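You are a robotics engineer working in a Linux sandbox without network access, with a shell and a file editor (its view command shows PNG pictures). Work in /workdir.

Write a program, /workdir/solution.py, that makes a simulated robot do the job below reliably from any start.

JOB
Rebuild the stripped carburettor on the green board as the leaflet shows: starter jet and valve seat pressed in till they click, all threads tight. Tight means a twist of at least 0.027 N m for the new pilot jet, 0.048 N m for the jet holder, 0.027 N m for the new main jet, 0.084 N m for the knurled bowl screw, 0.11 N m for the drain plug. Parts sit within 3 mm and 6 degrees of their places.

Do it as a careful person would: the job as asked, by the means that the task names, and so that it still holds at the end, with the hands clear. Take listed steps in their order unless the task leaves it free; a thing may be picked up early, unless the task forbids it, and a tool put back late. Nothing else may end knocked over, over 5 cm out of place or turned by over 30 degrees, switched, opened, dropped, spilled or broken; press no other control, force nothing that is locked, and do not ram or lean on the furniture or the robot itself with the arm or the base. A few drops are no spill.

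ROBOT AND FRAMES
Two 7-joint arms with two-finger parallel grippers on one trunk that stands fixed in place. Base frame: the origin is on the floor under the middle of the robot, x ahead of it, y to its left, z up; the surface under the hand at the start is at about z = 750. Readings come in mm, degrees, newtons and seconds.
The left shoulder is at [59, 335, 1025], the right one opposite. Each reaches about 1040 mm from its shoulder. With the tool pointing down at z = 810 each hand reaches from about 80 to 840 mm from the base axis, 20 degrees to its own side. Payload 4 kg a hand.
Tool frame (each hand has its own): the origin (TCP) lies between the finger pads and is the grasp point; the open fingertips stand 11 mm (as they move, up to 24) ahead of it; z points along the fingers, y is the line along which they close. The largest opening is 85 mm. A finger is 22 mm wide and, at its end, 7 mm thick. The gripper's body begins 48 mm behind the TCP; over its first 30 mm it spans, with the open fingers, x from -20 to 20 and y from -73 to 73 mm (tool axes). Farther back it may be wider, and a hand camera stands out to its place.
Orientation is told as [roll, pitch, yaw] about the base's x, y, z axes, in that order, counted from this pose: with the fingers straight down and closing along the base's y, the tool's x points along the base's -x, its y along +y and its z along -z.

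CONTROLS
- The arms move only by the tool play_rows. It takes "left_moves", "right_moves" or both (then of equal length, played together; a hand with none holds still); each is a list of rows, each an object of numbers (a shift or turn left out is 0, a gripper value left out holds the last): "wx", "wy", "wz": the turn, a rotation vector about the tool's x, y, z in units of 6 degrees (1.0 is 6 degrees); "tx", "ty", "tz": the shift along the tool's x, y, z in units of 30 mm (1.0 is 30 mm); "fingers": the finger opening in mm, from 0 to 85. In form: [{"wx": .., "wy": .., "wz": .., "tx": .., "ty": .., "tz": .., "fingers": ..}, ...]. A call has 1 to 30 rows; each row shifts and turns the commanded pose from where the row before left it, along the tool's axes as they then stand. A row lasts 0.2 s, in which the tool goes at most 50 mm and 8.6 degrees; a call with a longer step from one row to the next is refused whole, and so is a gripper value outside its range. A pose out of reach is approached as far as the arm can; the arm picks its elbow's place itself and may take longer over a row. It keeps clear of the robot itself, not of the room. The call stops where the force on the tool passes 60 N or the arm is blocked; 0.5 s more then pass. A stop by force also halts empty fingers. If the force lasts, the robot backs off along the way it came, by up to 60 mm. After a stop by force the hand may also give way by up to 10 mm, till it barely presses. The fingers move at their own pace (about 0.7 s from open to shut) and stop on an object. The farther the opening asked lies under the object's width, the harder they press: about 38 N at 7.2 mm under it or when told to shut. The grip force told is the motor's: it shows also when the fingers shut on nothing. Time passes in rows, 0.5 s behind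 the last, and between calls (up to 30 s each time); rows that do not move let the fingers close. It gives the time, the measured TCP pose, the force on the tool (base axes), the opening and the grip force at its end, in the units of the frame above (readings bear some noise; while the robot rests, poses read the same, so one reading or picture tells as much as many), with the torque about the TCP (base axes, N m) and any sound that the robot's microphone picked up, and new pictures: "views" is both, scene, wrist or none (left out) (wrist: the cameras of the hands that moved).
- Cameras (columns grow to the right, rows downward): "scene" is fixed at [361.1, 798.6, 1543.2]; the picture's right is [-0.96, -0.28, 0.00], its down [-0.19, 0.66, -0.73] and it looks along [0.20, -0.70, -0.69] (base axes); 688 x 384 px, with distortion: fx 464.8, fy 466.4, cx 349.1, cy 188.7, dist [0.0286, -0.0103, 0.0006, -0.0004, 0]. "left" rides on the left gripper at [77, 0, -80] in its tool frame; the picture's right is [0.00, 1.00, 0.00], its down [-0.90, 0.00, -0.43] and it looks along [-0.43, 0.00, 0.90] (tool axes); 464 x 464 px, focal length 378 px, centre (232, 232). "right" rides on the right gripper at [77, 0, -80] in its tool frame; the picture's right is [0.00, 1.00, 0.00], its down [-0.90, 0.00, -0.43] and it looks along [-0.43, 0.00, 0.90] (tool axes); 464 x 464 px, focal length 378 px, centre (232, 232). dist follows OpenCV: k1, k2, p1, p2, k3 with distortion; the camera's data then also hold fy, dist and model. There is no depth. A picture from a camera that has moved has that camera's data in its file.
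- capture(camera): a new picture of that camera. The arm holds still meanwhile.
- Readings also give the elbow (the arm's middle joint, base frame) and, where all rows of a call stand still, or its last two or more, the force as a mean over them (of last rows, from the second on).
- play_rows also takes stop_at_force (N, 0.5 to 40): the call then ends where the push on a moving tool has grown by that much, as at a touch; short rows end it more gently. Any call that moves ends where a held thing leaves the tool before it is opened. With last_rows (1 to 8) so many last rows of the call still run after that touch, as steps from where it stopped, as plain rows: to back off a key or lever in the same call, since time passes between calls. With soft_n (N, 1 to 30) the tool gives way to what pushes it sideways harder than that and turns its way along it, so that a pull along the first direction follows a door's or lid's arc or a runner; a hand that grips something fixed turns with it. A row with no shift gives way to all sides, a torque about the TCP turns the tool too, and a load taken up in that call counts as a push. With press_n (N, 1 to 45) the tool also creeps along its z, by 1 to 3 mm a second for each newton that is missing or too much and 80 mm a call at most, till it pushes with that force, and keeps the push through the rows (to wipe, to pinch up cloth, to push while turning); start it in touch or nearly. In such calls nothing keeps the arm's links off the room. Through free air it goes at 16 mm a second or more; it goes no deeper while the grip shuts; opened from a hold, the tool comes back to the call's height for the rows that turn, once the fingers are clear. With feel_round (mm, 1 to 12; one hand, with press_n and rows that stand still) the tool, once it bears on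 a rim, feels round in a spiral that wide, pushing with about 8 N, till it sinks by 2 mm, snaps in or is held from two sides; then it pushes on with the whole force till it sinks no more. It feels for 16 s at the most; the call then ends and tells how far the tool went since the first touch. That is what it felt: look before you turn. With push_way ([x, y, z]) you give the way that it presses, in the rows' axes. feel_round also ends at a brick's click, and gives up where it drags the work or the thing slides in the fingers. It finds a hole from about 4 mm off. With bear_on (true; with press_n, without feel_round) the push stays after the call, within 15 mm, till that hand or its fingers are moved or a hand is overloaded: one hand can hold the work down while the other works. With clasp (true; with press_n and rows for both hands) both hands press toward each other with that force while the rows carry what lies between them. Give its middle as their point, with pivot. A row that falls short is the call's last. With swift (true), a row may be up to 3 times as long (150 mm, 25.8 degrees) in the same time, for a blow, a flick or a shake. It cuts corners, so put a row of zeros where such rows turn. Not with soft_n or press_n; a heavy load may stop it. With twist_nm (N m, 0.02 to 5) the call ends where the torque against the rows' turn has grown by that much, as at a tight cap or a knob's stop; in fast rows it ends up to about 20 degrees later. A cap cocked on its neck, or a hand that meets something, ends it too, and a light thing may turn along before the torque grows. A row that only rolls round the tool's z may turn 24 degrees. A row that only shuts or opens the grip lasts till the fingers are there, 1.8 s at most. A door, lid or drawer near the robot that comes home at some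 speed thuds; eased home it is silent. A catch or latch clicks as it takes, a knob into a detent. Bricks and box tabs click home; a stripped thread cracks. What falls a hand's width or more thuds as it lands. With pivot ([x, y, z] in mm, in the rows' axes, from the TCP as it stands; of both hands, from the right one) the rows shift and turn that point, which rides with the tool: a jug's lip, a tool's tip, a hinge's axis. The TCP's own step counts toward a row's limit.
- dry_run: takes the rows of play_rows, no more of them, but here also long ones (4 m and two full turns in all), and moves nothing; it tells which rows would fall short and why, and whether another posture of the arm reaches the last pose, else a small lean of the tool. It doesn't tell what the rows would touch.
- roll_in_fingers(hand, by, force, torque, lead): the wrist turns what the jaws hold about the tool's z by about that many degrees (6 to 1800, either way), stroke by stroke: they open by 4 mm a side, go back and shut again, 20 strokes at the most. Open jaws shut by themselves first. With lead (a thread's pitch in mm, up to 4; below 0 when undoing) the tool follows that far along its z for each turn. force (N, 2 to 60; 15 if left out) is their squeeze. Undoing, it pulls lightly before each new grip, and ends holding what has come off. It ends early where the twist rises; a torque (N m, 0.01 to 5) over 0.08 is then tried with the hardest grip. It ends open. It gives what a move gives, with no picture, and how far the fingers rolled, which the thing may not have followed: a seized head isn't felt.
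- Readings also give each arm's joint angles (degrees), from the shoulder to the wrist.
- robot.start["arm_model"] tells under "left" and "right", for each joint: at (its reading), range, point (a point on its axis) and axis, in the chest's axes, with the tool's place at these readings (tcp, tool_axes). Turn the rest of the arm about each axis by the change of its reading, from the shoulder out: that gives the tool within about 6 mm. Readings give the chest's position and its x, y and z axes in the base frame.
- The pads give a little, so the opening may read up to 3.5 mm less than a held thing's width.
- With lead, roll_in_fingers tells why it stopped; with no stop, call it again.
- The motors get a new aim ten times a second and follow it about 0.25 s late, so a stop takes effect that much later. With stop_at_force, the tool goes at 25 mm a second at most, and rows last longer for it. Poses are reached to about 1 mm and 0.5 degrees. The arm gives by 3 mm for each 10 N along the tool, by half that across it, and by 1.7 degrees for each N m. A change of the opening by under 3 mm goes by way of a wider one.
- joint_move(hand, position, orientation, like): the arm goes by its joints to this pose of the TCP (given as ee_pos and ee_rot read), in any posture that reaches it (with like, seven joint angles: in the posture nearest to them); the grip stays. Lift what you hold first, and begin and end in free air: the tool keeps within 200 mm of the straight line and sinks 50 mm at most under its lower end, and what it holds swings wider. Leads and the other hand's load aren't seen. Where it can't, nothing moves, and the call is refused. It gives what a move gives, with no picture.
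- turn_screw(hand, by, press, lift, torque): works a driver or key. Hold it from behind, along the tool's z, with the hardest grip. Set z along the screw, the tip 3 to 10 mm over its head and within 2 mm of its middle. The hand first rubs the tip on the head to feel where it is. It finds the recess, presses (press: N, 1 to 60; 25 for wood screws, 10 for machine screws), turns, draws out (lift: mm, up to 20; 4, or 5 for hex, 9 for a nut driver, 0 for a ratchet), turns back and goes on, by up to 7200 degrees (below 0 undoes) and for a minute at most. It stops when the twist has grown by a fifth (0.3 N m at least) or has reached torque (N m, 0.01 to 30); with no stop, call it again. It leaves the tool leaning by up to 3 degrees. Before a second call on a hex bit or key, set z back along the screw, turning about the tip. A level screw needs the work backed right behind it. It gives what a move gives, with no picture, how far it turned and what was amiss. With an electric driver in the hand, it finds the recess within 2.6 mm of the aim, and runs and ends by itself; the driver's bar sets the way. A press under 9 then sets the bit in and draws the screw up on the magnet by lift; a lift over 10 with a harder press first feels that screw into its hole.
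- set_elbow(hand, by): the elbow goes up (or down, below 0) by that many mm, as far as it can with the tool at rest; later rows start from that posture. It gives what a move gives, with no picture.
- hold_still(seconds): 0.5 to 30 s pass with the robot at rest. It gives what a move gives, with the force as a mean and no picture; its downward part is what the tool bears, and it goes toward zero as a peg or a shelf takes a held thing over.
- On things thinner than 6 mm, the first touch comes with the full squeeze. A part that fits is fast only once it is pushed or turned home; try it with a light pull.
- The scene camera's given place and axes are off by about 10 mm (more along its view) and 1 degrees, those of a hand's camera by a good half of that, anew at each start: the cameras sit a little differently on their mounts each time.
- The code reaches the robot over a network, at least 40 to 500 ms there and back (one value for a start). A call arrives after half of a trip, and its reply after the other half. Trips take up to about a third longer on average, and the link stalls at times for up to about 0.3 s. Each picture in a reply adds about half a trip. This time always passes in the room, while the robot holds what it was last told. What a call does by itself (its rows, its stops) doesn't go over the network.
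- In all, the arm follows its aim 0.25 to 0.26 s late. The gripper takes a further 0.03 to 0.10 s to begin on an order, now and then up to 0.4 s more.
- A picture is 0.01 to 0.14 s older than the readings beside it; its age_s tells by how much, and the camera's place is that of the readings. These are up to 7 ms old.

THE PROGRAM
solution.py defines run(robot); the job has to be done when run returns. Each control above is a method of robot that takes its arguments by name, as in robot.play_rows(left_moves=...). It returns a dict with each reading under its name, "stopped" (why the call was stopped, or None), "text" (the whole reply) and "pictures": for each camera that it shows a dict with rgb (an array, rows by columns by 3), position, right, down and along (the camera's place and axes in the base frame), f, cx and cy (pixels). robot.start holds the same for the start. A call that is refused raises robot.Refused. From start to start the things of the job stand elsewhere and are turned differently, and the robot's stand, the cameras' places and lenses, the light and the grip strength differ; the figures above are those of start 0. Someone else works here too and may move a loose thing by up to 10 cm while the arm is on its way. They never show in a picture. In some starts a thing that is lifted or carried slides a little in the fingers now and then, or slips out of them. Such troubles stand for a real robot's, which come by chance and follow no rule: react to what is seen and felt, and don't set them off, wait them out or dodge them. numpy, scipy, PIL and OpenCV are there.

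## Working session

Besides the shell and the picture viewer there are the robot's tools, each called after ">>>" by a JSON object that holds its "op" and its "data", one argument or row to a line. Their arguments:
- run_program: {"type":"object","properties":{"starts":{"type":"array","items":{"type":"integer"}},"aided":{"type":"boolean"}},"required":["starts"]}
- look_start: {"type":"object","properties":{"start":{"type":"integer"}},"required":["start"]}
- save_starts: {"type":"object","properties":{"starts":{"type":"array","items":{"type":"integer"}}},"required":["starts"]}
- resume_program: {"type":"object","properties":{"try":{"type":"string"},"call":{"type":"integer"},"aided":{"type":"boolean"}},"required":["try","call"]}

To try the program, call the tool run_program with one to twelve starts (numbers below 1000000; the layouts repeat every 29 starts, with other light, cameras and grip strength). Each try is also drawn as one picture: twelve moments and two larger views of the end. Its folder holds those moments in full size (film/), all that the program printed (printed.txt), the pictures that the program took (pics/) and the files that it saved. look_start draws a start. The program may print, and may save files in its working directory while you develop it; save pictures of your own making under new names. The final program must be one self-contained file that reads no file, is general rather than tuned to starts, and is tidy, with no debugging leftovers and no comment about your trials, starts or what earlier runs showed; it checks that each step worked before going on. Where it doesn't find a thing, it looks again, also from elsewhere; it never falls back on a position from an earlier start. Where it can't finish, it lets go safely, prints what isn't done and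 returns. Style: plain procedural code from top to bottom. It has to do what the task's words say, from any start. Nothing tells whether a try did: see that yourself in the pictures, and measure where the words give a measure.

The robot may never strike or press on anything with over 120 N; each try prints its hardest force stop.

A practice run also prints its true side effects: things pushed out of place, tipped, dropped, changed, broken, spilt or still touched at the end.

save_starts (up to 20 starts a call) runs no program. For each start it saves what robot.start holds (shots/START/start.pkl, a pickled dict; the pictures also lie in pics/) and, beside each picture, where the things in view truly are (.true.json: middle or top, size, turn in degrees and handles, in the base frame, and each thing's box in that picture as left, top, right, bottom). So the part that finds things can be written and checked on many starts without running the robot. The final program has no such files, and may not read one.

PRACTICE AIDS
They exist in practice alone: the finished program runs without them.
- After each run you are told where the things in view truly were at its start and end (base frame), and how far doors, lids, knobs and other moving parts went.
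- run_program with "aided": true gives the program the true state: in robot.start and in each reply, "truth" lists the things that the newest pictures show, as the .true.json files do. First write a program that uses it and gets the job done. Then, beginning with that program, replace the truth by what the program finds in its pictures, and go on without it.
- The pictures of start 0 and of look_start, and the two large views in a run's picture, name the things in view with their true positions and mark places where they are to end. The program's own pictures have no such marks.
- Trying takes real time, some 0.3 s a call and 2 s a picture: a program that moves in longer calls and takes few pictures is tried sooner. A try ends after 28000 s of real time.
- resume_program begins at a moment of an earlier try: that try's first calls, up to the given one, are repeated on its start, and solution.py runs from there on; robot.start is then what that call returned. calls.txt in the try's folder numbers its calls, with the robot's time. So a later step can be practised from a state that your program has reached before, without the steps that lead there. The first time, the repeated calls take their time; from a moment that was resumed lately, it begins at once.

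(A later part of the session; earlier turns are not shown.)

```bash
cd /workdir; W=200 ./lg 416 | head -90; W=200 ./lg 418 | sed -n 1,200p | grep -n -B25 -A8 "does not go in" | head -80
```

```text
== /workdir/runs/032_start416
 13.3 calibrate left [2.3 1.8 6.3 0.2 0.6 0.1]
 37.1 calibrate right [-0.9 2.2 9.4 0. 0.4 -0.4]
 49.0 survey (300,) 16
 49.0 body (([665.1, 60. , 762.3]), -90) 0.53 (([665., 56., 830.]), 0, -90.0)
 49.0 search #18 () jet baffle 0.79 [605.1 154. 768.]; valve seat 0.71 [722.4 174.9 769.]; main jet 0.70 [531.3 281.8 768.]; pilot jet 0.68 [534.1 31.9 769.9]; jet holder 0.66 [610.1 295.8 771.3
 49.0 carry body [-50. -20. 0.] 0
 97.4 body #20 d [-4. 2.8 -0.3] 0.2 m 0.17 0.65
 97.4 carried [2.8 4. -0.3] 0.2
 109.6 inspect #22 gasket -> gasket 1.11 [704.6 -80.5 771.1] | true (([705., -80., 772.]), 0, -90.0)
 112.3 TAKE gasket right hover 0.84 cost 3.4 lean 1 u 249 grip [0. 0. 16.5] 
 117.5 grip #24 d [-0.3 -0.2 -0.1] tilt 1.5 m 0.77 w 59.0 g 31 true-est [0.7 0.9 -0.7] T0
 122.1 STOP stopped in row 5 (right hand): the held thing left the tool; the commanded pose is now the measured one
 122.1 PRINT Trouble with the gasket: stopped in row 5 (right hand): the held thing left the tool; the commanded pose is now the measured one.
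 130.1 body #26 d [-0.3 -0.3 0.2] -0.0 m 0.67 0.67
 134.3 body #28 d [-0.1 0.3 0.2] -0.0 m 0.63 0.63
 134.3 seen #28 gasket merit 0.18 miss [-0.3 -4. 0.4] tilt 2.7 yaw 1 true miss [-5.5 15.1 3.4] T21
 169.9 survey (240, ([620. , 42. , 920.9])) 6
 169.9 search #34 (0,) 
 169.9 search #34 (10,) 
 192.8 body #36 d [0.5 -0.2 -0.1] 0.1 m 0.62 0.61
 192.8 search #36 (103.2,) 
 237.1 survey (300,) 16
 237.1 search #52 (0,) 
 237.1 search #52 (0,) 
 237.1 search #52 (0,) 
 306.1 survey (200,) 20
 306.1 search #72 (0,) 
 306.1 search #72 (10,) 
 306.1 search #72 (0,) 
 306.1 search #72 (0,) 
 306.1 PRINT Trouble with the gasket: it was not found.
 344.6 body #74 d [-0.2 0. -0.] -0.0 m 0.59 0.59
 348.8 body #76 d [-0.1 -0. -0.3] 0.1 m 0.58 0.58
 348.8 seen #76 gasket merit 0.08 miss [-0.2 -1.8 5.1] tilt 2.5 yaw -0 true miss [-5.7 15.4 3.8] T21
 379.4 survey (240, ([620. , 42. , 920.9])) 6
 379.4 search #82 (0,) 
 379.4 search #82 (10,) gasket 0.38 [490.9 38.8 751.]
 402.9 inspect #84 gasket -> | true (([633., 50., 870.]), 21, -85.0)
 408.5 body #86 d [-0. 0.2 0.3] -0.1 m 0.62 0.62
 408.5 search #86 (103.2,) 
 456.7 survey (300,) 16
 456.7 search #102 (0,) 
 456.7 search #102 (0,) 
 456.7 search #102 (0,) 
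 530.1 survey (200,) 20
 530.1 search #122 (0,) 
 530.1 search #122 (10,) 
 530.1 search #122 (0,) 
 530.1 search #122 (0,) 
 530.1 PRINT Trouble with the gasket: it was not found.
 569.9 body #124 d [-0.1 -0.2 0.1] 0.0 m 0.65 0.65
 574.8 body #126 d [-0.2 0.1 0.] 0.1 m 0.66 0.65
 574.8 seen #126 gasket merit 0.09 miss [-3.5 1.6 6.1] tilt 8.7 yaw 3 true miss [-5.4 15.4 3.4] T21
 607.0 survey (240, ([620. , 42. , 920.9])) 6
 607.0 search #132 (0,) 
 607.0 search #132 (10,) 
 630.8 body #134 d [0.6 0.1 -0.1] -0.0 m 0.61 0.62
 630.8 search #134 (103.2,) 
 677.1 survey (300,) 16
 677.1 search #150 (0,) 
 677.1 search #150 (0,) 
 677.1 search #150 (0,) 
 748.4 survey (200,) 20
 748.4 search #170 (0,) 
 748.4 search #170 (10,) 
 748.4 search #170 (0,) 
 748.4 search #170 (0,) 
 748.4 PRINT Trouble with the gasket: it was not found.
 748.4 PRINT Trouble with the gasket: dev time limit.
 748.4 PRINT Trouble with the gasket: dev time limit.
 748.4 PRINT Trouble with the gasket: dev time limit.
 748.4 PRINT Trouble with the gasket: dev time limit.
 748.4 RESULT gasket False 699s
 781.6 RESULT float bowl False 0s
 784.0 RESULT first screw False 0s
 786.4 RESULT second screw False 0s
 794.4 PRINT The carburettor is rebuilt.
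 794.4 end real 1128 cpu 288 pics 170
41- 210.2 advance True foot [0.2 -0.6 5.6] F [-1. -0.5 0.8]
42- 211.7 grip #31 d [-0.2 0.2 -0.4] tilt 2.0 m 0.73 0.52 0.47 0.44 w 59.2 g 34 true-est [0.3 0.2 -0.6] T1
43- 211.7 body #31 d [0. 0.1 0.] 0.0 m 0.62 0.62
44- 219.7 advance False foot [0.3 0.2 8.7] F [0.4 0.1 -0.3]
45- 221.9 advance True foot [-0.1 -0.2 5.6] F [-0.7 -0.1 1.6]
46- 223.5 grip #32 d [-0.2 0.2 -0.4] tilt 1.9 m 0.74 0.52 0.49 0.43 w 59.2 g 34 true-est [0.6 -0.5 0.3] T1
47- 223.5 body #32 d [-0.1 -0.1 0.] -0.0 m 0.65 0.65
48- 231.6 advance False foot [2. -0.2 8.5] F [1. -0.5 -0.3]
49- 236.6 advance False foot [0.9 1. 5.1] F [0.7 -0.5 4.3]
50- 238.4 grip #33 d [-0.2 0.2 -0.4] tilt 1.9 m 0.73 0.52 0.42 0.43 w 59.2 g 34 true-est [0. 0.3 -0.5] T1
51- 238.4 body #33 d [0.1 -0.1 0.] -0.1 m 0.64 0.64
52- 247.2 advance False foot [-0. 0.9 8.] F [-0.1 0.5 -0.1]
53- 252.4 advance True foot [0.5 1.9 4.9] F [0.9 -0.6 0.2]
54- 254.0 grip #34 d [-0.2 0.2 -0.4] tilt 1.9 m 0.73 0.51 0.51 0.44 w 59.2 g 34 true-est [-0.2 0.2 -0.5] T1
55- 254.0 body #34 d [0.1 0.3 0.] 0.1 m 0.62 0.62
56- 261.8 advance False foot [-1.6 1.1 8.6] F [0.3 -0.2 -0.5]
57- 265.9 advance False foot [-1.2 0.9 4.7] F [-1.5 -0.8 4.1]
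58- 267.5 grip #35 d [-0.2 0.2 -0.4] tilt 1.9 m 0.73 0.51 0.49 0.14 w 58.5 g 34 true-est [-0.3 -0. -0.4] T1
59- 267.5 body #35 d [0.3 -0.1 -0.] -0.1 m 0.62 0.62
60- 275.2 advance False foot [-0.9 0. 8.4] F [-0.1 -0.1 0.6]
61- 279.4 advance True foot [-1.6 -1.1 5.5] F [-0.1 -0.8 0.6]
62- 281.0 grip #36 d [-0.2 0.2 -0.4] tilt 2.0 m 0.74 0.54 0.48 0.18 w 58.5 g 34 true-est [0.2 0.2 -0.1] T1
63- 281.0 body #36 d [-0.4 -0.1 0.] 0.0 m 0.64 0.64
64- 289.1 advance False foot [1. -1.5 9.] F [0.6 -0.3 -0.4]
65- 294.2 advance True foot [0.2 -2.1 5.5] F [0.2 0.2 1.]
66: 295.9 PRINT Trouble with the gasket: it does not go in.
67- 307.5 advance False foot [654.9 -130.1 771.] F [-1.8 -1.4 4.2]
68- 307.5 release foot [139.8 39.9 -95.1] [-1.8 -1.4 4.2]
69- 318.1 body #38 d [0.1 0.3 -0.4] 0.0 m 0.60 0.60
70- 323.6 inspect #40 gasket -> gasket 1.13 [654.8 -130.1 770.8] | true (([655., -130., 772.]), 0, -90.0)
71- 329.1 TAKE gasket right hover 0.84 cost 2.5 lean 0 u 71 grip [0. 0. 16.5] 
72- 335.3 grip #42 d [0. 0.3 -0.7] tilt 0.5 m 0.72 w 58.8 g 34 true-est [0.9 -0.2 -0.5] T0
73- 340.1 grip #43 d [0.1 -0. -0.2] tilt 0.1 m 0.75 0.60 0.55 0.43 w 58.8 g 35 true-est [0.6 0.3 -0.8] T0
74- 340.1 body #43 d [-0.1 0.1 0.1] -0.1 m 0.65 0.65
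```

```bash
cd /workdir; W=200 ./lg 421 | tail -70; ls runs/032*
```

```text
 122.6 advance False foot [0.2 0.4 9.2] F [-0.4 0.8 0.4]
 127.3 advance False foot [0.3 -0.5 2.8] F [-0.6 1.1 2.9]
 127.3 release foot [0.3 -0.5 2.8] [-0.6 1.1 2.9]
 133.3 body #27 d [-0.2 -0. -0.] 0.1 m 0.49 0.48
 133.3 seen #27 gasket merit 0.53 miss [-0.1 0.2 -0.4] tilt 2.8 yaw 0 true miss [0.8 0.4 1.2] T1
 133.3 RESULT gasket True 86s
 139.1 inspect #29 float bowl -> float bowl 0.61 [658. -230.9 786.1] | true (([658., -231., 786.]), 0, -90.0)
 143.2 TAKE float bowl right hover 0.54 cost 1.8 lean 0 u 80 grip [0. 0. 39.3] 
 149.6 grip #31 d [-0.1 0.1 0.2] tilt 0.3 m 0.37 w 57.8 g 38 true-est [0.1 0.7 -0.1] T0
 153.5 grip #32 d [0.3 0. -0.] tilt 0.4 m 0.36 0.27 0.22 0.19 w 57.8 g 38 true-est [0. 0.1 0.3] T1
 153.5 body #32 d [0.3 -0. -0.] 0.1 m 0.41 0.41
 160.7 advance False foot [-0.3 -0.3 9.5] F [1.2 0. -0.3]
 165.3 advance False foot [0. 0.2 2.8] F [-0.5 0.4 2.5]
 165.3 release foot [0. 0.2 2.8] [-0.5 0.4 2.5]
 172.3 body #34 d [-0.6 -0.3 0.] 0.3 m 0.39 0.40
 172.3 seen #34 float bowl merit 0.54 miss [0.5 0.6 1.] tilt 0.1 yaw 0 true miss [1.1 0.7 0.5] T0
 172.3 RESULT float bowl True 39s
 178.6 inspect #36 first screw -> first screw 0.90 [775.1 -312.1 793.8] | true None
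 183.1 TAKE first screw right hover 0.51 cost 5.2 lean 10 u 47 grip [8.8 0. 74.1] 
 188.8 grip #38 d [0. 0. 0.] tilt 0.0 m 0.18 w 12.1 g 39 None
 192.2 DROP first screw [751.2 -281. 1014.4]
 193.4 HEARD thud
 194.6 PRINT Trouble with the first screw: forced drop.
 202.7 body #40 d [-0.2 -0.2 0.1] -0.1 m 0.42 0.41
 219.2 survey (240, ([755.8, -278.9, 969.2])) 6
 219.2 search #46 (0,) first screw 0.60 [752.8 -312.2 767.] T85
 219.2 search #46 (10,) first screw 0.60 [752.8 -312.2 767.] T85
 230.1 inspect #48 first screw -> | true None
 274.7 survey (300,) 16
 274.7 search #64 (0,) first screw 0.61 [752.6 -312. 766.9] T84
 290.3 inspect #66 first screw -> | true None
 302.9 inspect #68 first screw -> | true None
 315.4 inspect #70 first screw -> | true None
 327.6 inspect #72 first screw -> | true None
 327.6 search #72 (0,) 
 327.6 search #72 (0,) first screw 0.37 [792.4 408.3 754.7] T79
 359.0 inspect #74 first screw -> | true None
 366.1 inspect #76 first screw -> | true None
 370.7 inspect #78 first screw -> | true None
 375.2 inspect #80 first screw -> | true None
 429.2 survey (200,) 20
 429.2 search #100 (0,) first screw 0.45 [753.2 -312.4 766.9] T85
 429.2 search #100 (10,) first screw 0.45 [753.2 -312.4 766.9] T85
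 465.0 inspect #102 first screw -> first screw 0.54 [751.5 -310.9 770.6] T73 | true None
 496.6 inspect #105 first screw -> | true None
 503.6 inspect #107 first screw -> | true None
 508.8 inspect #109 first screw -> | true None
 516.9 inspect #111 first screw -> | true None
 528.9 inspect #113 first screw -> | true None
 549.5 survey (240, ([751.5, -310.9, 770.6])) 6
 549.5 search #119 (0,) first screw 0.58 [752.6 -312.2 767.1] T85
 549.5 search #119 (10,) first screw 0.58 [752.6 -312.2 767.1] T85
 560.3 inspect #121 first screw -> | true None
 602.9 survey (300,) 16
 602.9 search #137 (0,) first screw 0.60 [752.6 -312.1 766.8] T85
 619.7 inspect #139 first screw -> first screw 0.54 [752.8 -312.4 766.8] T85; first screw 0.51 [752.8 -312.4 767.1] T85 | true None
 640.2 TAKE first screw right hover 0.56 cost 12.5 lean 20 u 197 grip [22.8 -41.3 34.9] -> relay [563.4 275.3 753.1]
 646.7 grip #141 d [0. 0. 0.] tilt 0.0 m 0.20 w 16.4 g 39 None
 648.8 STOP stopped in row 3 (right hand): the held thing left the tool; the commanded pose is now the measured one
 648.8 PRINT Trouble with the first screw: stopped in row 3 (right hand): the held thing left the tool; the commanded pose is now the measured one.
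 648.8 PRINT Trouble with the first screw: dev time limit.
 648.8 PRINT Trouble with the first screw: dev time limit.
 648.8 PRINT Trouble with the first screw: dev time limit.
 648.8 PRINT Trouble with the first screw: dev time limit.
 648.8 PRINT Trouble with the first screw: dev time limit.
 648.8 PRINT Trouble with the first screw: dev time limit.
 648.8 RESULT first screw False 476s
 653.0 RESULT second screw False 0s
 661.2 PRINT The carburettor is rebuilt.
 661.2 end real 963 cpu 181 pics 141
runs/032_start406:
calls.txt
data.pkl
film
film.png
joints.txt
log.txt
pics
printed.txt
solution.py
times.txt

runs/032_start407:
calls.txt
data.pkl
film
film.png
joints.txt
log.txt
pics
printed.txt
solution.py
times.txt

runs/032_start409:
calls.txt
data.pkl
film
film.png
joints.txt
log.txt
pics
printed.txt
solution.py
times.txt

runs/032_start412:
calls.txt
data.pkl
film
film.png
joints.txt
log.txt
pics
printed.txt
solution.py
times.txt

runs/032_start414:
calls.txt
data.pkl
film
film.png
joints.txt
log.txt
pics
printed.txt
solution.py
times.txt

runs/032_start416:
calls.txt
data.pkl
film
film.png
joints.txt
log.txt
pics
printed.txt
solution.py
times.txt

runs/032_start418:
calls.txt
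data.pkl
film
film.png
joints.txt
log.txt
pics
printed.txt
solution.py
times.txt

runs/032_start421:
calls.txt
data.pkl
film
film.png
joints.txt
log.txt
pics
printed.txt
solution.py
times.txt
```

```bash
cd /workdir; export OMP_NUM_THREADS=1 OPENBLAS_NUM_THREADS=1; W=200 ./lg 418 | sed -n 1,42p; python3 /tmp/s.py 416 90 25:@gasket 26:@gasket 27:@gasket 28:@gasket 2>&1 | tail -3; cat /tmp/s.py
```

```text
== /workdir/runs/032_start418
 12.4 calibrate left [-4.3 2.2 3.8 -0.1 0.2 0.2]
 38.9 calibrate right [5.6 -2.6 -4.2 0.6 -0.1 0.1]
 52.3 survey (300,) 16
 52.3 body (([615.3, 10.1, 762.5]), -90) 0.58 (([615., 6., 830.]), 0, -90.0)
 52.3 search #18 () float bowl 0.62 [558.1 -130.8 785.9]; pilot jet 0.61 [434.7 93.1 757.7]; valve seat 0.61 [518.3 306.2 769.]; main jet 0.60 [483.8 -119.8 768.]; jet baffle 0.59 [451.5 166. 
 88.0 inspect #20 gasket -> gasket 1.15 [655.2 -129.6 771.5] | true (([655., -130., 772.]), 0, -90.0)
 92.1 TAKE gasket right hover 0.87 cost 2.6 lean 1 u 71 grip [0. 0. 16.5] 
 98.7 grip #22 d [-0.1 -0.1 -1.] tilt 0.6 m 0.57 w 59.2 g 34 true-est [-0.4 -0.3 -0.5] T3
 104.0 grip #23 d [-0.2 0.2 -0.4] tilt 2.0 m 0.74 0.54 0.47 0.43 w 59.2 g 35 true-est [0.5 0.2 -0.6] T3
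 104.0 body #23 d [0.4 -0.4 0.1] -0.1 m 0.64 0.64
 112.6 advance False foot [-1.8 -0.6 7.4] F [0.5 0. 0.3]
 116.7 advance True foot [0.1 1.1 5.2] F [-0.2 0.2 1.5]
 118.2 grip #24 d [-0.2 0.2 -0.4] tilt 1.9 m 0.72 0.50 0.46 0.45 w 59.2 g 34 true-est [0.2 -0.3 -0.5] T1
 118.2 body #24 d [-0.3 0.1 0.1] -0.0 m 0.60 0.60
 125.9 advance False foot [0.8 0.1 8.3] F [-0.1 -0.6 0.2]
 130.7 advance True foot [-0.2 0.2 5.5] F [0. -0.1 0.2]
 132.4 grip #25 d [-0.2 0.2 -0.4] tilt 2.0 m 0.74 0.52 0.45 0.45 w 59.2 g 34 true-est [0.3 0. -0.3] T1
 132.4 body #25 d [0.2 0.2 -0.] -0.0 m 0.61 0.61
 140.2 advance False foot [0.4 -0.1 7.6] F [-0.4 0.2 0.2]
 145.4 advance True foot [-0.6 0. 5.5] F [-1.2 0.5 0.6]
 146.9 grip #26 d [-0.2 0.2 -0.4] tilt 1.9 m 0.73 0.51 0.49 0.44 w 59.2 g 34 true-est [0. -0.2 -0.6] T0
 146.9 body #26 d [-0.2 -0.1 0.1] 0.0 m 0.63 0.63
 154.8 advance False foot [0.1 -0.3 8.7] F [-0.3 0.7 -0.7]
 157.2 advance True foot [0. -0. 5.3] F [-0.1 0.4 0.2]
 158.7 grip #27 d [-0.2 0.2 -0.4] tilt 2.0 m 0.74 0.52 0.47 0.48 w 59.2 g 35 true-est [-0.1 0.1 -0.3] T0
 158.7 body #27 d [0.4 -0. -0.] 0.0 m 0.60 0.61
 163.7 advance False foot [0.7 -1.2 8.9] F [-0.5 0.6 -0.7]
 168.4 advance True foot [-0.4 -0.1 5.7] F [-0.3 -0.3 0.8]
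 170.0 grip #28 d [-0.3 0.2 -0.4] tilt 2.0 m 0.74 0.52 0.40 0.45 w 59.2 g 34 true-est [0.1 0.1 -0.7] T1
 170.0 body #28 d [-0.1 -0.2 0.] -0.0 m 0.62 0.62
 177.7 advance False foot [-0. 0.8 8.9] F [0.1 1.1 -1.1]
 180.1 advance True foot [0.8 0.2 5.6] F [-0.4 0.1 0.6]
 181.6 grip #29 d [-0.2 0.2 -0.4] tilt 2.0 m 0.74 0.52 0.45 0.45 w 59.2 g 34 true-est [0.3 -0.5 -0.1] T1
 181.6 body #29 d [-0. 0.1 -0.1] -0.0 m 0.63 0.63
 189.3 advance False foot [-0.3 0.2 8.1] F [0.2 0.1 0.]
 194.6 advance True foot [-1.6 0.2 5.6] F [0.3 0.2 1.6]
 196.1 grip #30 d [-0.2 0.2 -0.4] tilt 2.0 m 0.74 0.52 0.48 0.43 w 59.2 g 34 true-est [0.8 -0.1 0.] T1
 196.1 body #30 d [-0.1 0.1 0.] 0.0 m 0.60 0.60
 204.7 advance False foot [-0. -0.7 7.9] F [-0.2 0.1 -0.2]
 210.2 advance True foot [0.2 -0.6 5.6] F [-1. -0.5 0.8]
 211.7 grip #31 d [-0.2 0.2 -0.4] tilt 2.0 m 0.73 0.52 0.47 0.44 w 59.2 g 34 true-est [0.3 0.2 -0.6] T1
26 bowl gasket [633.0, 50.0, 870.0] 21 -85.0
27 bowl gasket [633.0, 50.0, 870.0] 21 -85.0
28 bowl gasket [633.0, 50.0, 870.0] 21 -85.0
exec(open('/workdir/tools/dev.py').read())
# usage: s.py START half pic:name ...
V=run_views(int(sys.argv[1])); half=int(sys.argv[2]); ims=[]
for a in sys.argv[3:]:
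    i,_,n=a.partition(':'); v=at(V[int(i)]); n=n.replace('_',' ')
    if not n: ims.append(cv2.resize(np.uint8(v['rgb'][...,::-1]*255),(480,480))); cv2.putText(ims[-1],i,(2,14),0,.45,(0,255,255)); continue
    if n=='held': c=centre(state['held']['name'],v['tool']@state['held']['grip'])
    elif n in PLACES: c=centre(n,state['body']@home(n))
    elif n[0]=='@':
        t=v['p']['truth']; t=[x for x in (t['things'] if isinstance(t,dict) else t) if n[1:] in x['name']][0]; c=np.array(t['centre'],float); print(i,t['name'],t['centre'],t['tilt'],t['yaw'])
    else: c=np.array(eval(n),float)
    ims.append(draw(v,[],c,half=half,s=240/half,text=i))
k=min(4,len(ims)); ims+=[ims[0]*0]*(-len(ims)%k)
cv2.imwrite('/tmp/a.png',np.vstack([np.hstack(ims[j:j+k]) for j in range(0,len(ims),k)]))
```

View /tmp/a.png

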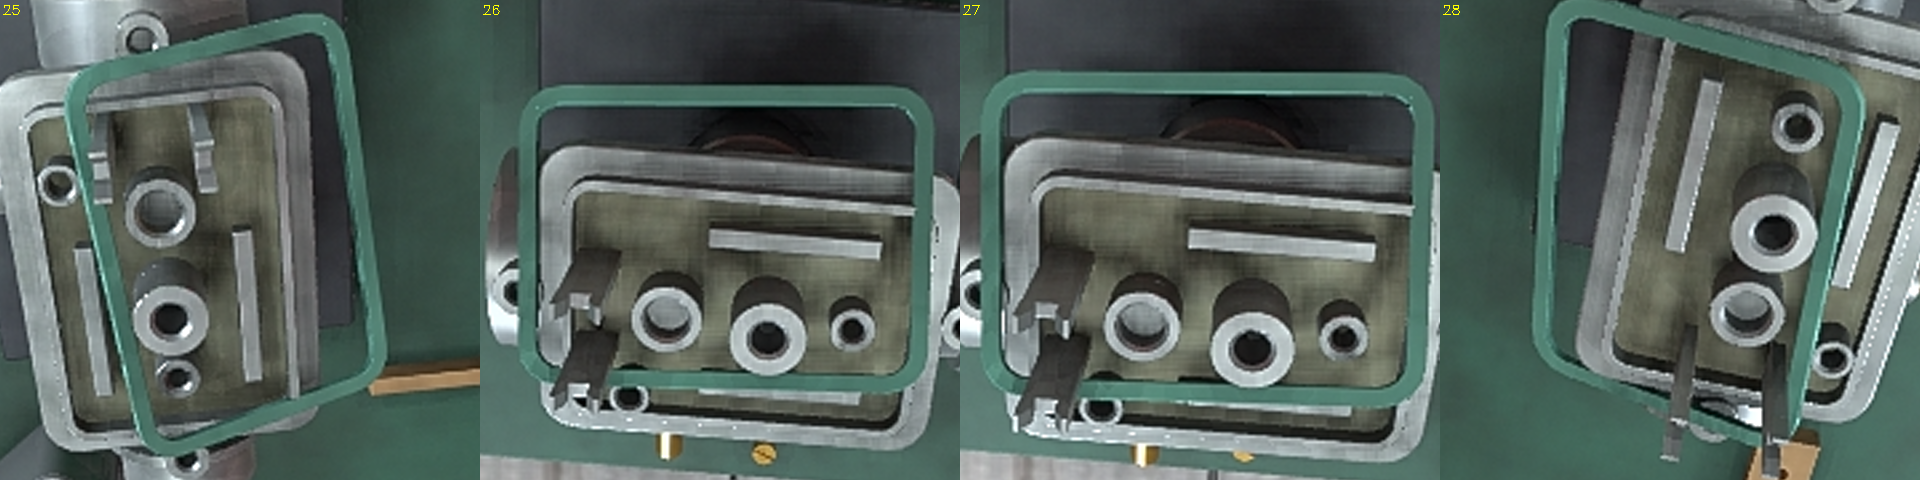

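```bash
cd /workdir; export OMP_NUM_THREADS=1 OPENBLAS_NUM_THREADS=1; python3 /tmp/s.py 418 200 22:held 26:held 42:held 43:held 2>&1 | tail -3; W=200 ./lg 418 | sed -n 72,82p; grep -E "^right (15[0-9]|16[0-9])\." runs/032_start418/joints.txt | cut -c1-200
```

```text
    if n=='held': c=centre(state['held']['name'],v['tool']@state['held']['grip'])
                           ~~~~~~~~~~~~~^^^^^^^^
TypeError: 'NoneType' object is not subscriptable
 335.3 grip #42 d [0. 0.3 -0.7] tilt 0.5 m 0.72 w 58.8 g 34 true-est [0.9 -0.2 -0.5] T0
 340.1 grip #43 d [0.1 -0. -0.2] tilt 0.1 m 0.75 0.60 0.55 0.43 w 58.8 g 35 true-est [0.6 0.3 -0.8] T0
 340.1 body #43 d [-0.1 0.1 0.1] -0.1 m 0.65 0.65
 347.8 advance False foot [1.5 -0.6 8.2] F [-0.6 0.3 0.1]
 352.0 advance True foot [-1. -0.1 4.] F [0.3 0.2 0.3]
 353.7 grip #44 d [0.1 -0. -0.1] tilt 0.1 m 0.74 0.59 0.55 0.45 w 58.8 g 35 true-est [1.1 -0.4 -0.2] T0
 353.7 body #44 d [-0.1 -0.2 0.] -0.0 m 0.62 0.62
 361.5 advance False foot [0.8 0.6 7.9] F [-0.6 0.2 0.4]
 366.4 advance False foot [-0.1 -0.8 3.9] F [-1.4 -0.2 3.2]
 368.0 grip #45 d [0.1 -0. -0.1] tilt 0.0 m 0.74 0.59 0.55 0.40 w 58.8 g 34 true-est [0.8 -0.1 -0.9] T0
 368.0 body #45 d [-0.2 -0. 0.] 0.0 m 0.64 0.64
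right 150.3 [616.0, 9.8, 919.5] [2.4, 0.4, 90.5] [35.9, 56.6, 16.8, 39.1, -14.6, 87.9, -114.8] 59.2 [-0.1, -0.2, 0.4] [0.01, 0.0, 0.01]
right 151.3 [616.0, 9.7, 919.6] [2.4, 0.4, 90.5] [35.9, 56.6, 16.7, 39.1, -14.6, 87.9, -114.8] 59.2 [-0.2, -0.3, 0.1] [-0.02, -0.01, 0.01]
right 154.8 [615.4, 9.3, 889.8] [2.4, 0.4, 90.5] [36.2, 57.3, 16.6, 43.2, -14.7, 83.3, -114.3] 59.2 [-0.3, 0.7, -0.7] [0.0, -0.01, 0.0]
right 157.2 [615.6, 9.3, 886.4] [2.0, 0.2, 90.4] [36.4, 57.1, 16.6, 44.4, -14.7, 81.9, -114.2] 59.2 [-0.1, 0.4, 0.2] [-0.02, -0.01, 0.0]
right 158.7 [617.0, 9.6, 921.5] [3.1, 0.3, 90.9] [35.3, 57.3, 16.4, 37.4, -14.8, 89.5, -114.5] 59.2 [1.0, 0.4, 1.1] [-0.03, 0.01, 0.02]
right 160.2 [615.5, 8.1, 918.7] [2.4, 0.0, 90.5] [35.7, 56.1, 16.6, 40.3, -14.8, 87.1, -114.5] 59.2 [0.2, -0.2, -0.8] [0.02, 0.0, 0.02]
right 163.7 [614.5, 8.2, 889.9] [2.4, 0.0, 90.4] [36.1, 56.9, 16.4, 44.1, -14.9, 82.6, -114.0] 59.2 [-0.5, 0.6, -0.7] [0.0, 0.03, 0.03]
right 164.7 [615.6, 7.6, 890.1] [2.4, 0.0, 90.4] [36.0, 57.0, 16.4, 43.9, -14.9, 82.7, -114.0] 59.2 [0.2, -0.7, -0.1] [0.01, -0.01, -0.01]
right 165.6 [615.5, 7.7, 890.1] [2.4, 0.0, 90.4] [36.0, 57.0, 16.4, 43.9, -14.9, 82.7, -114.0] 59.2 [0.5, 0.4, -0.7] [0.03, -0.01, -0.01]
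right 166.6 [616.1, 8.9, 889.6] [2.4, 0.0, 90.9] [36.0, 57.2, 16.3, 43.5, -14.8, 82.9, -113.6] 59.2 [0.0, -0.5, -0.8] [0.0, -0.03, 0.0]
right 168.4 [615.6, 9.3, 886.7] [2.4, 0.0, 90.9] [36.1, 57.3, 16.3, 43.9, -14.8, 82.4, -113.6] 59.2 [-0.3, -0.3, 0.8] [0.01, -0.01, 0.0]
```

View /tmp/a.png

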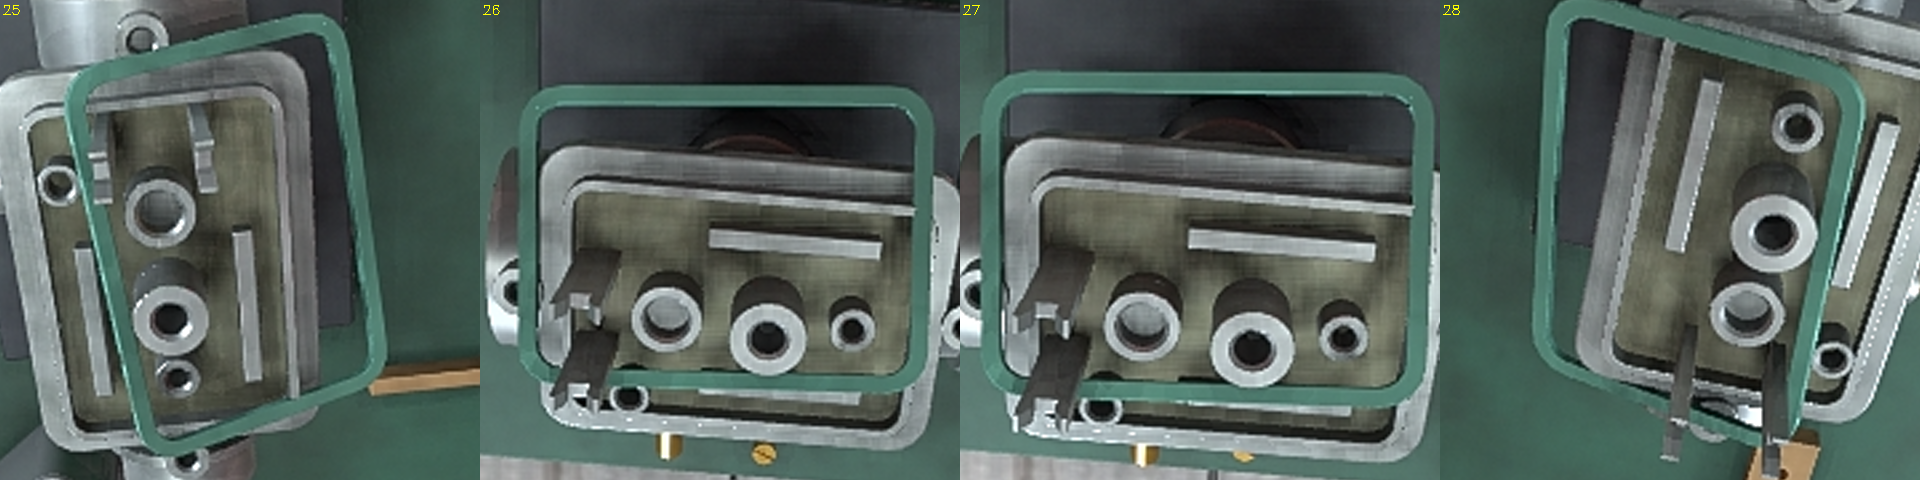

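```bash
cd /workdir; export OMP_NUM_THREADS=1 OPENBLAS_NUM_THREADS=1; python3 /tmp/s.py 421 110 47:[752.7,-312.2,767] 48:[752.7,-312.2,767] 101:[752.7,-312.2,767] 102:[752.7,-312.2,767] 138:[752.7,-312.2,767] 139:[752.7,-312.2,767] 140:[752.7,-312.2,767] 141:[752.7,-312.2,767] 2>&1 | tail -3
```

```text
(no output)
```

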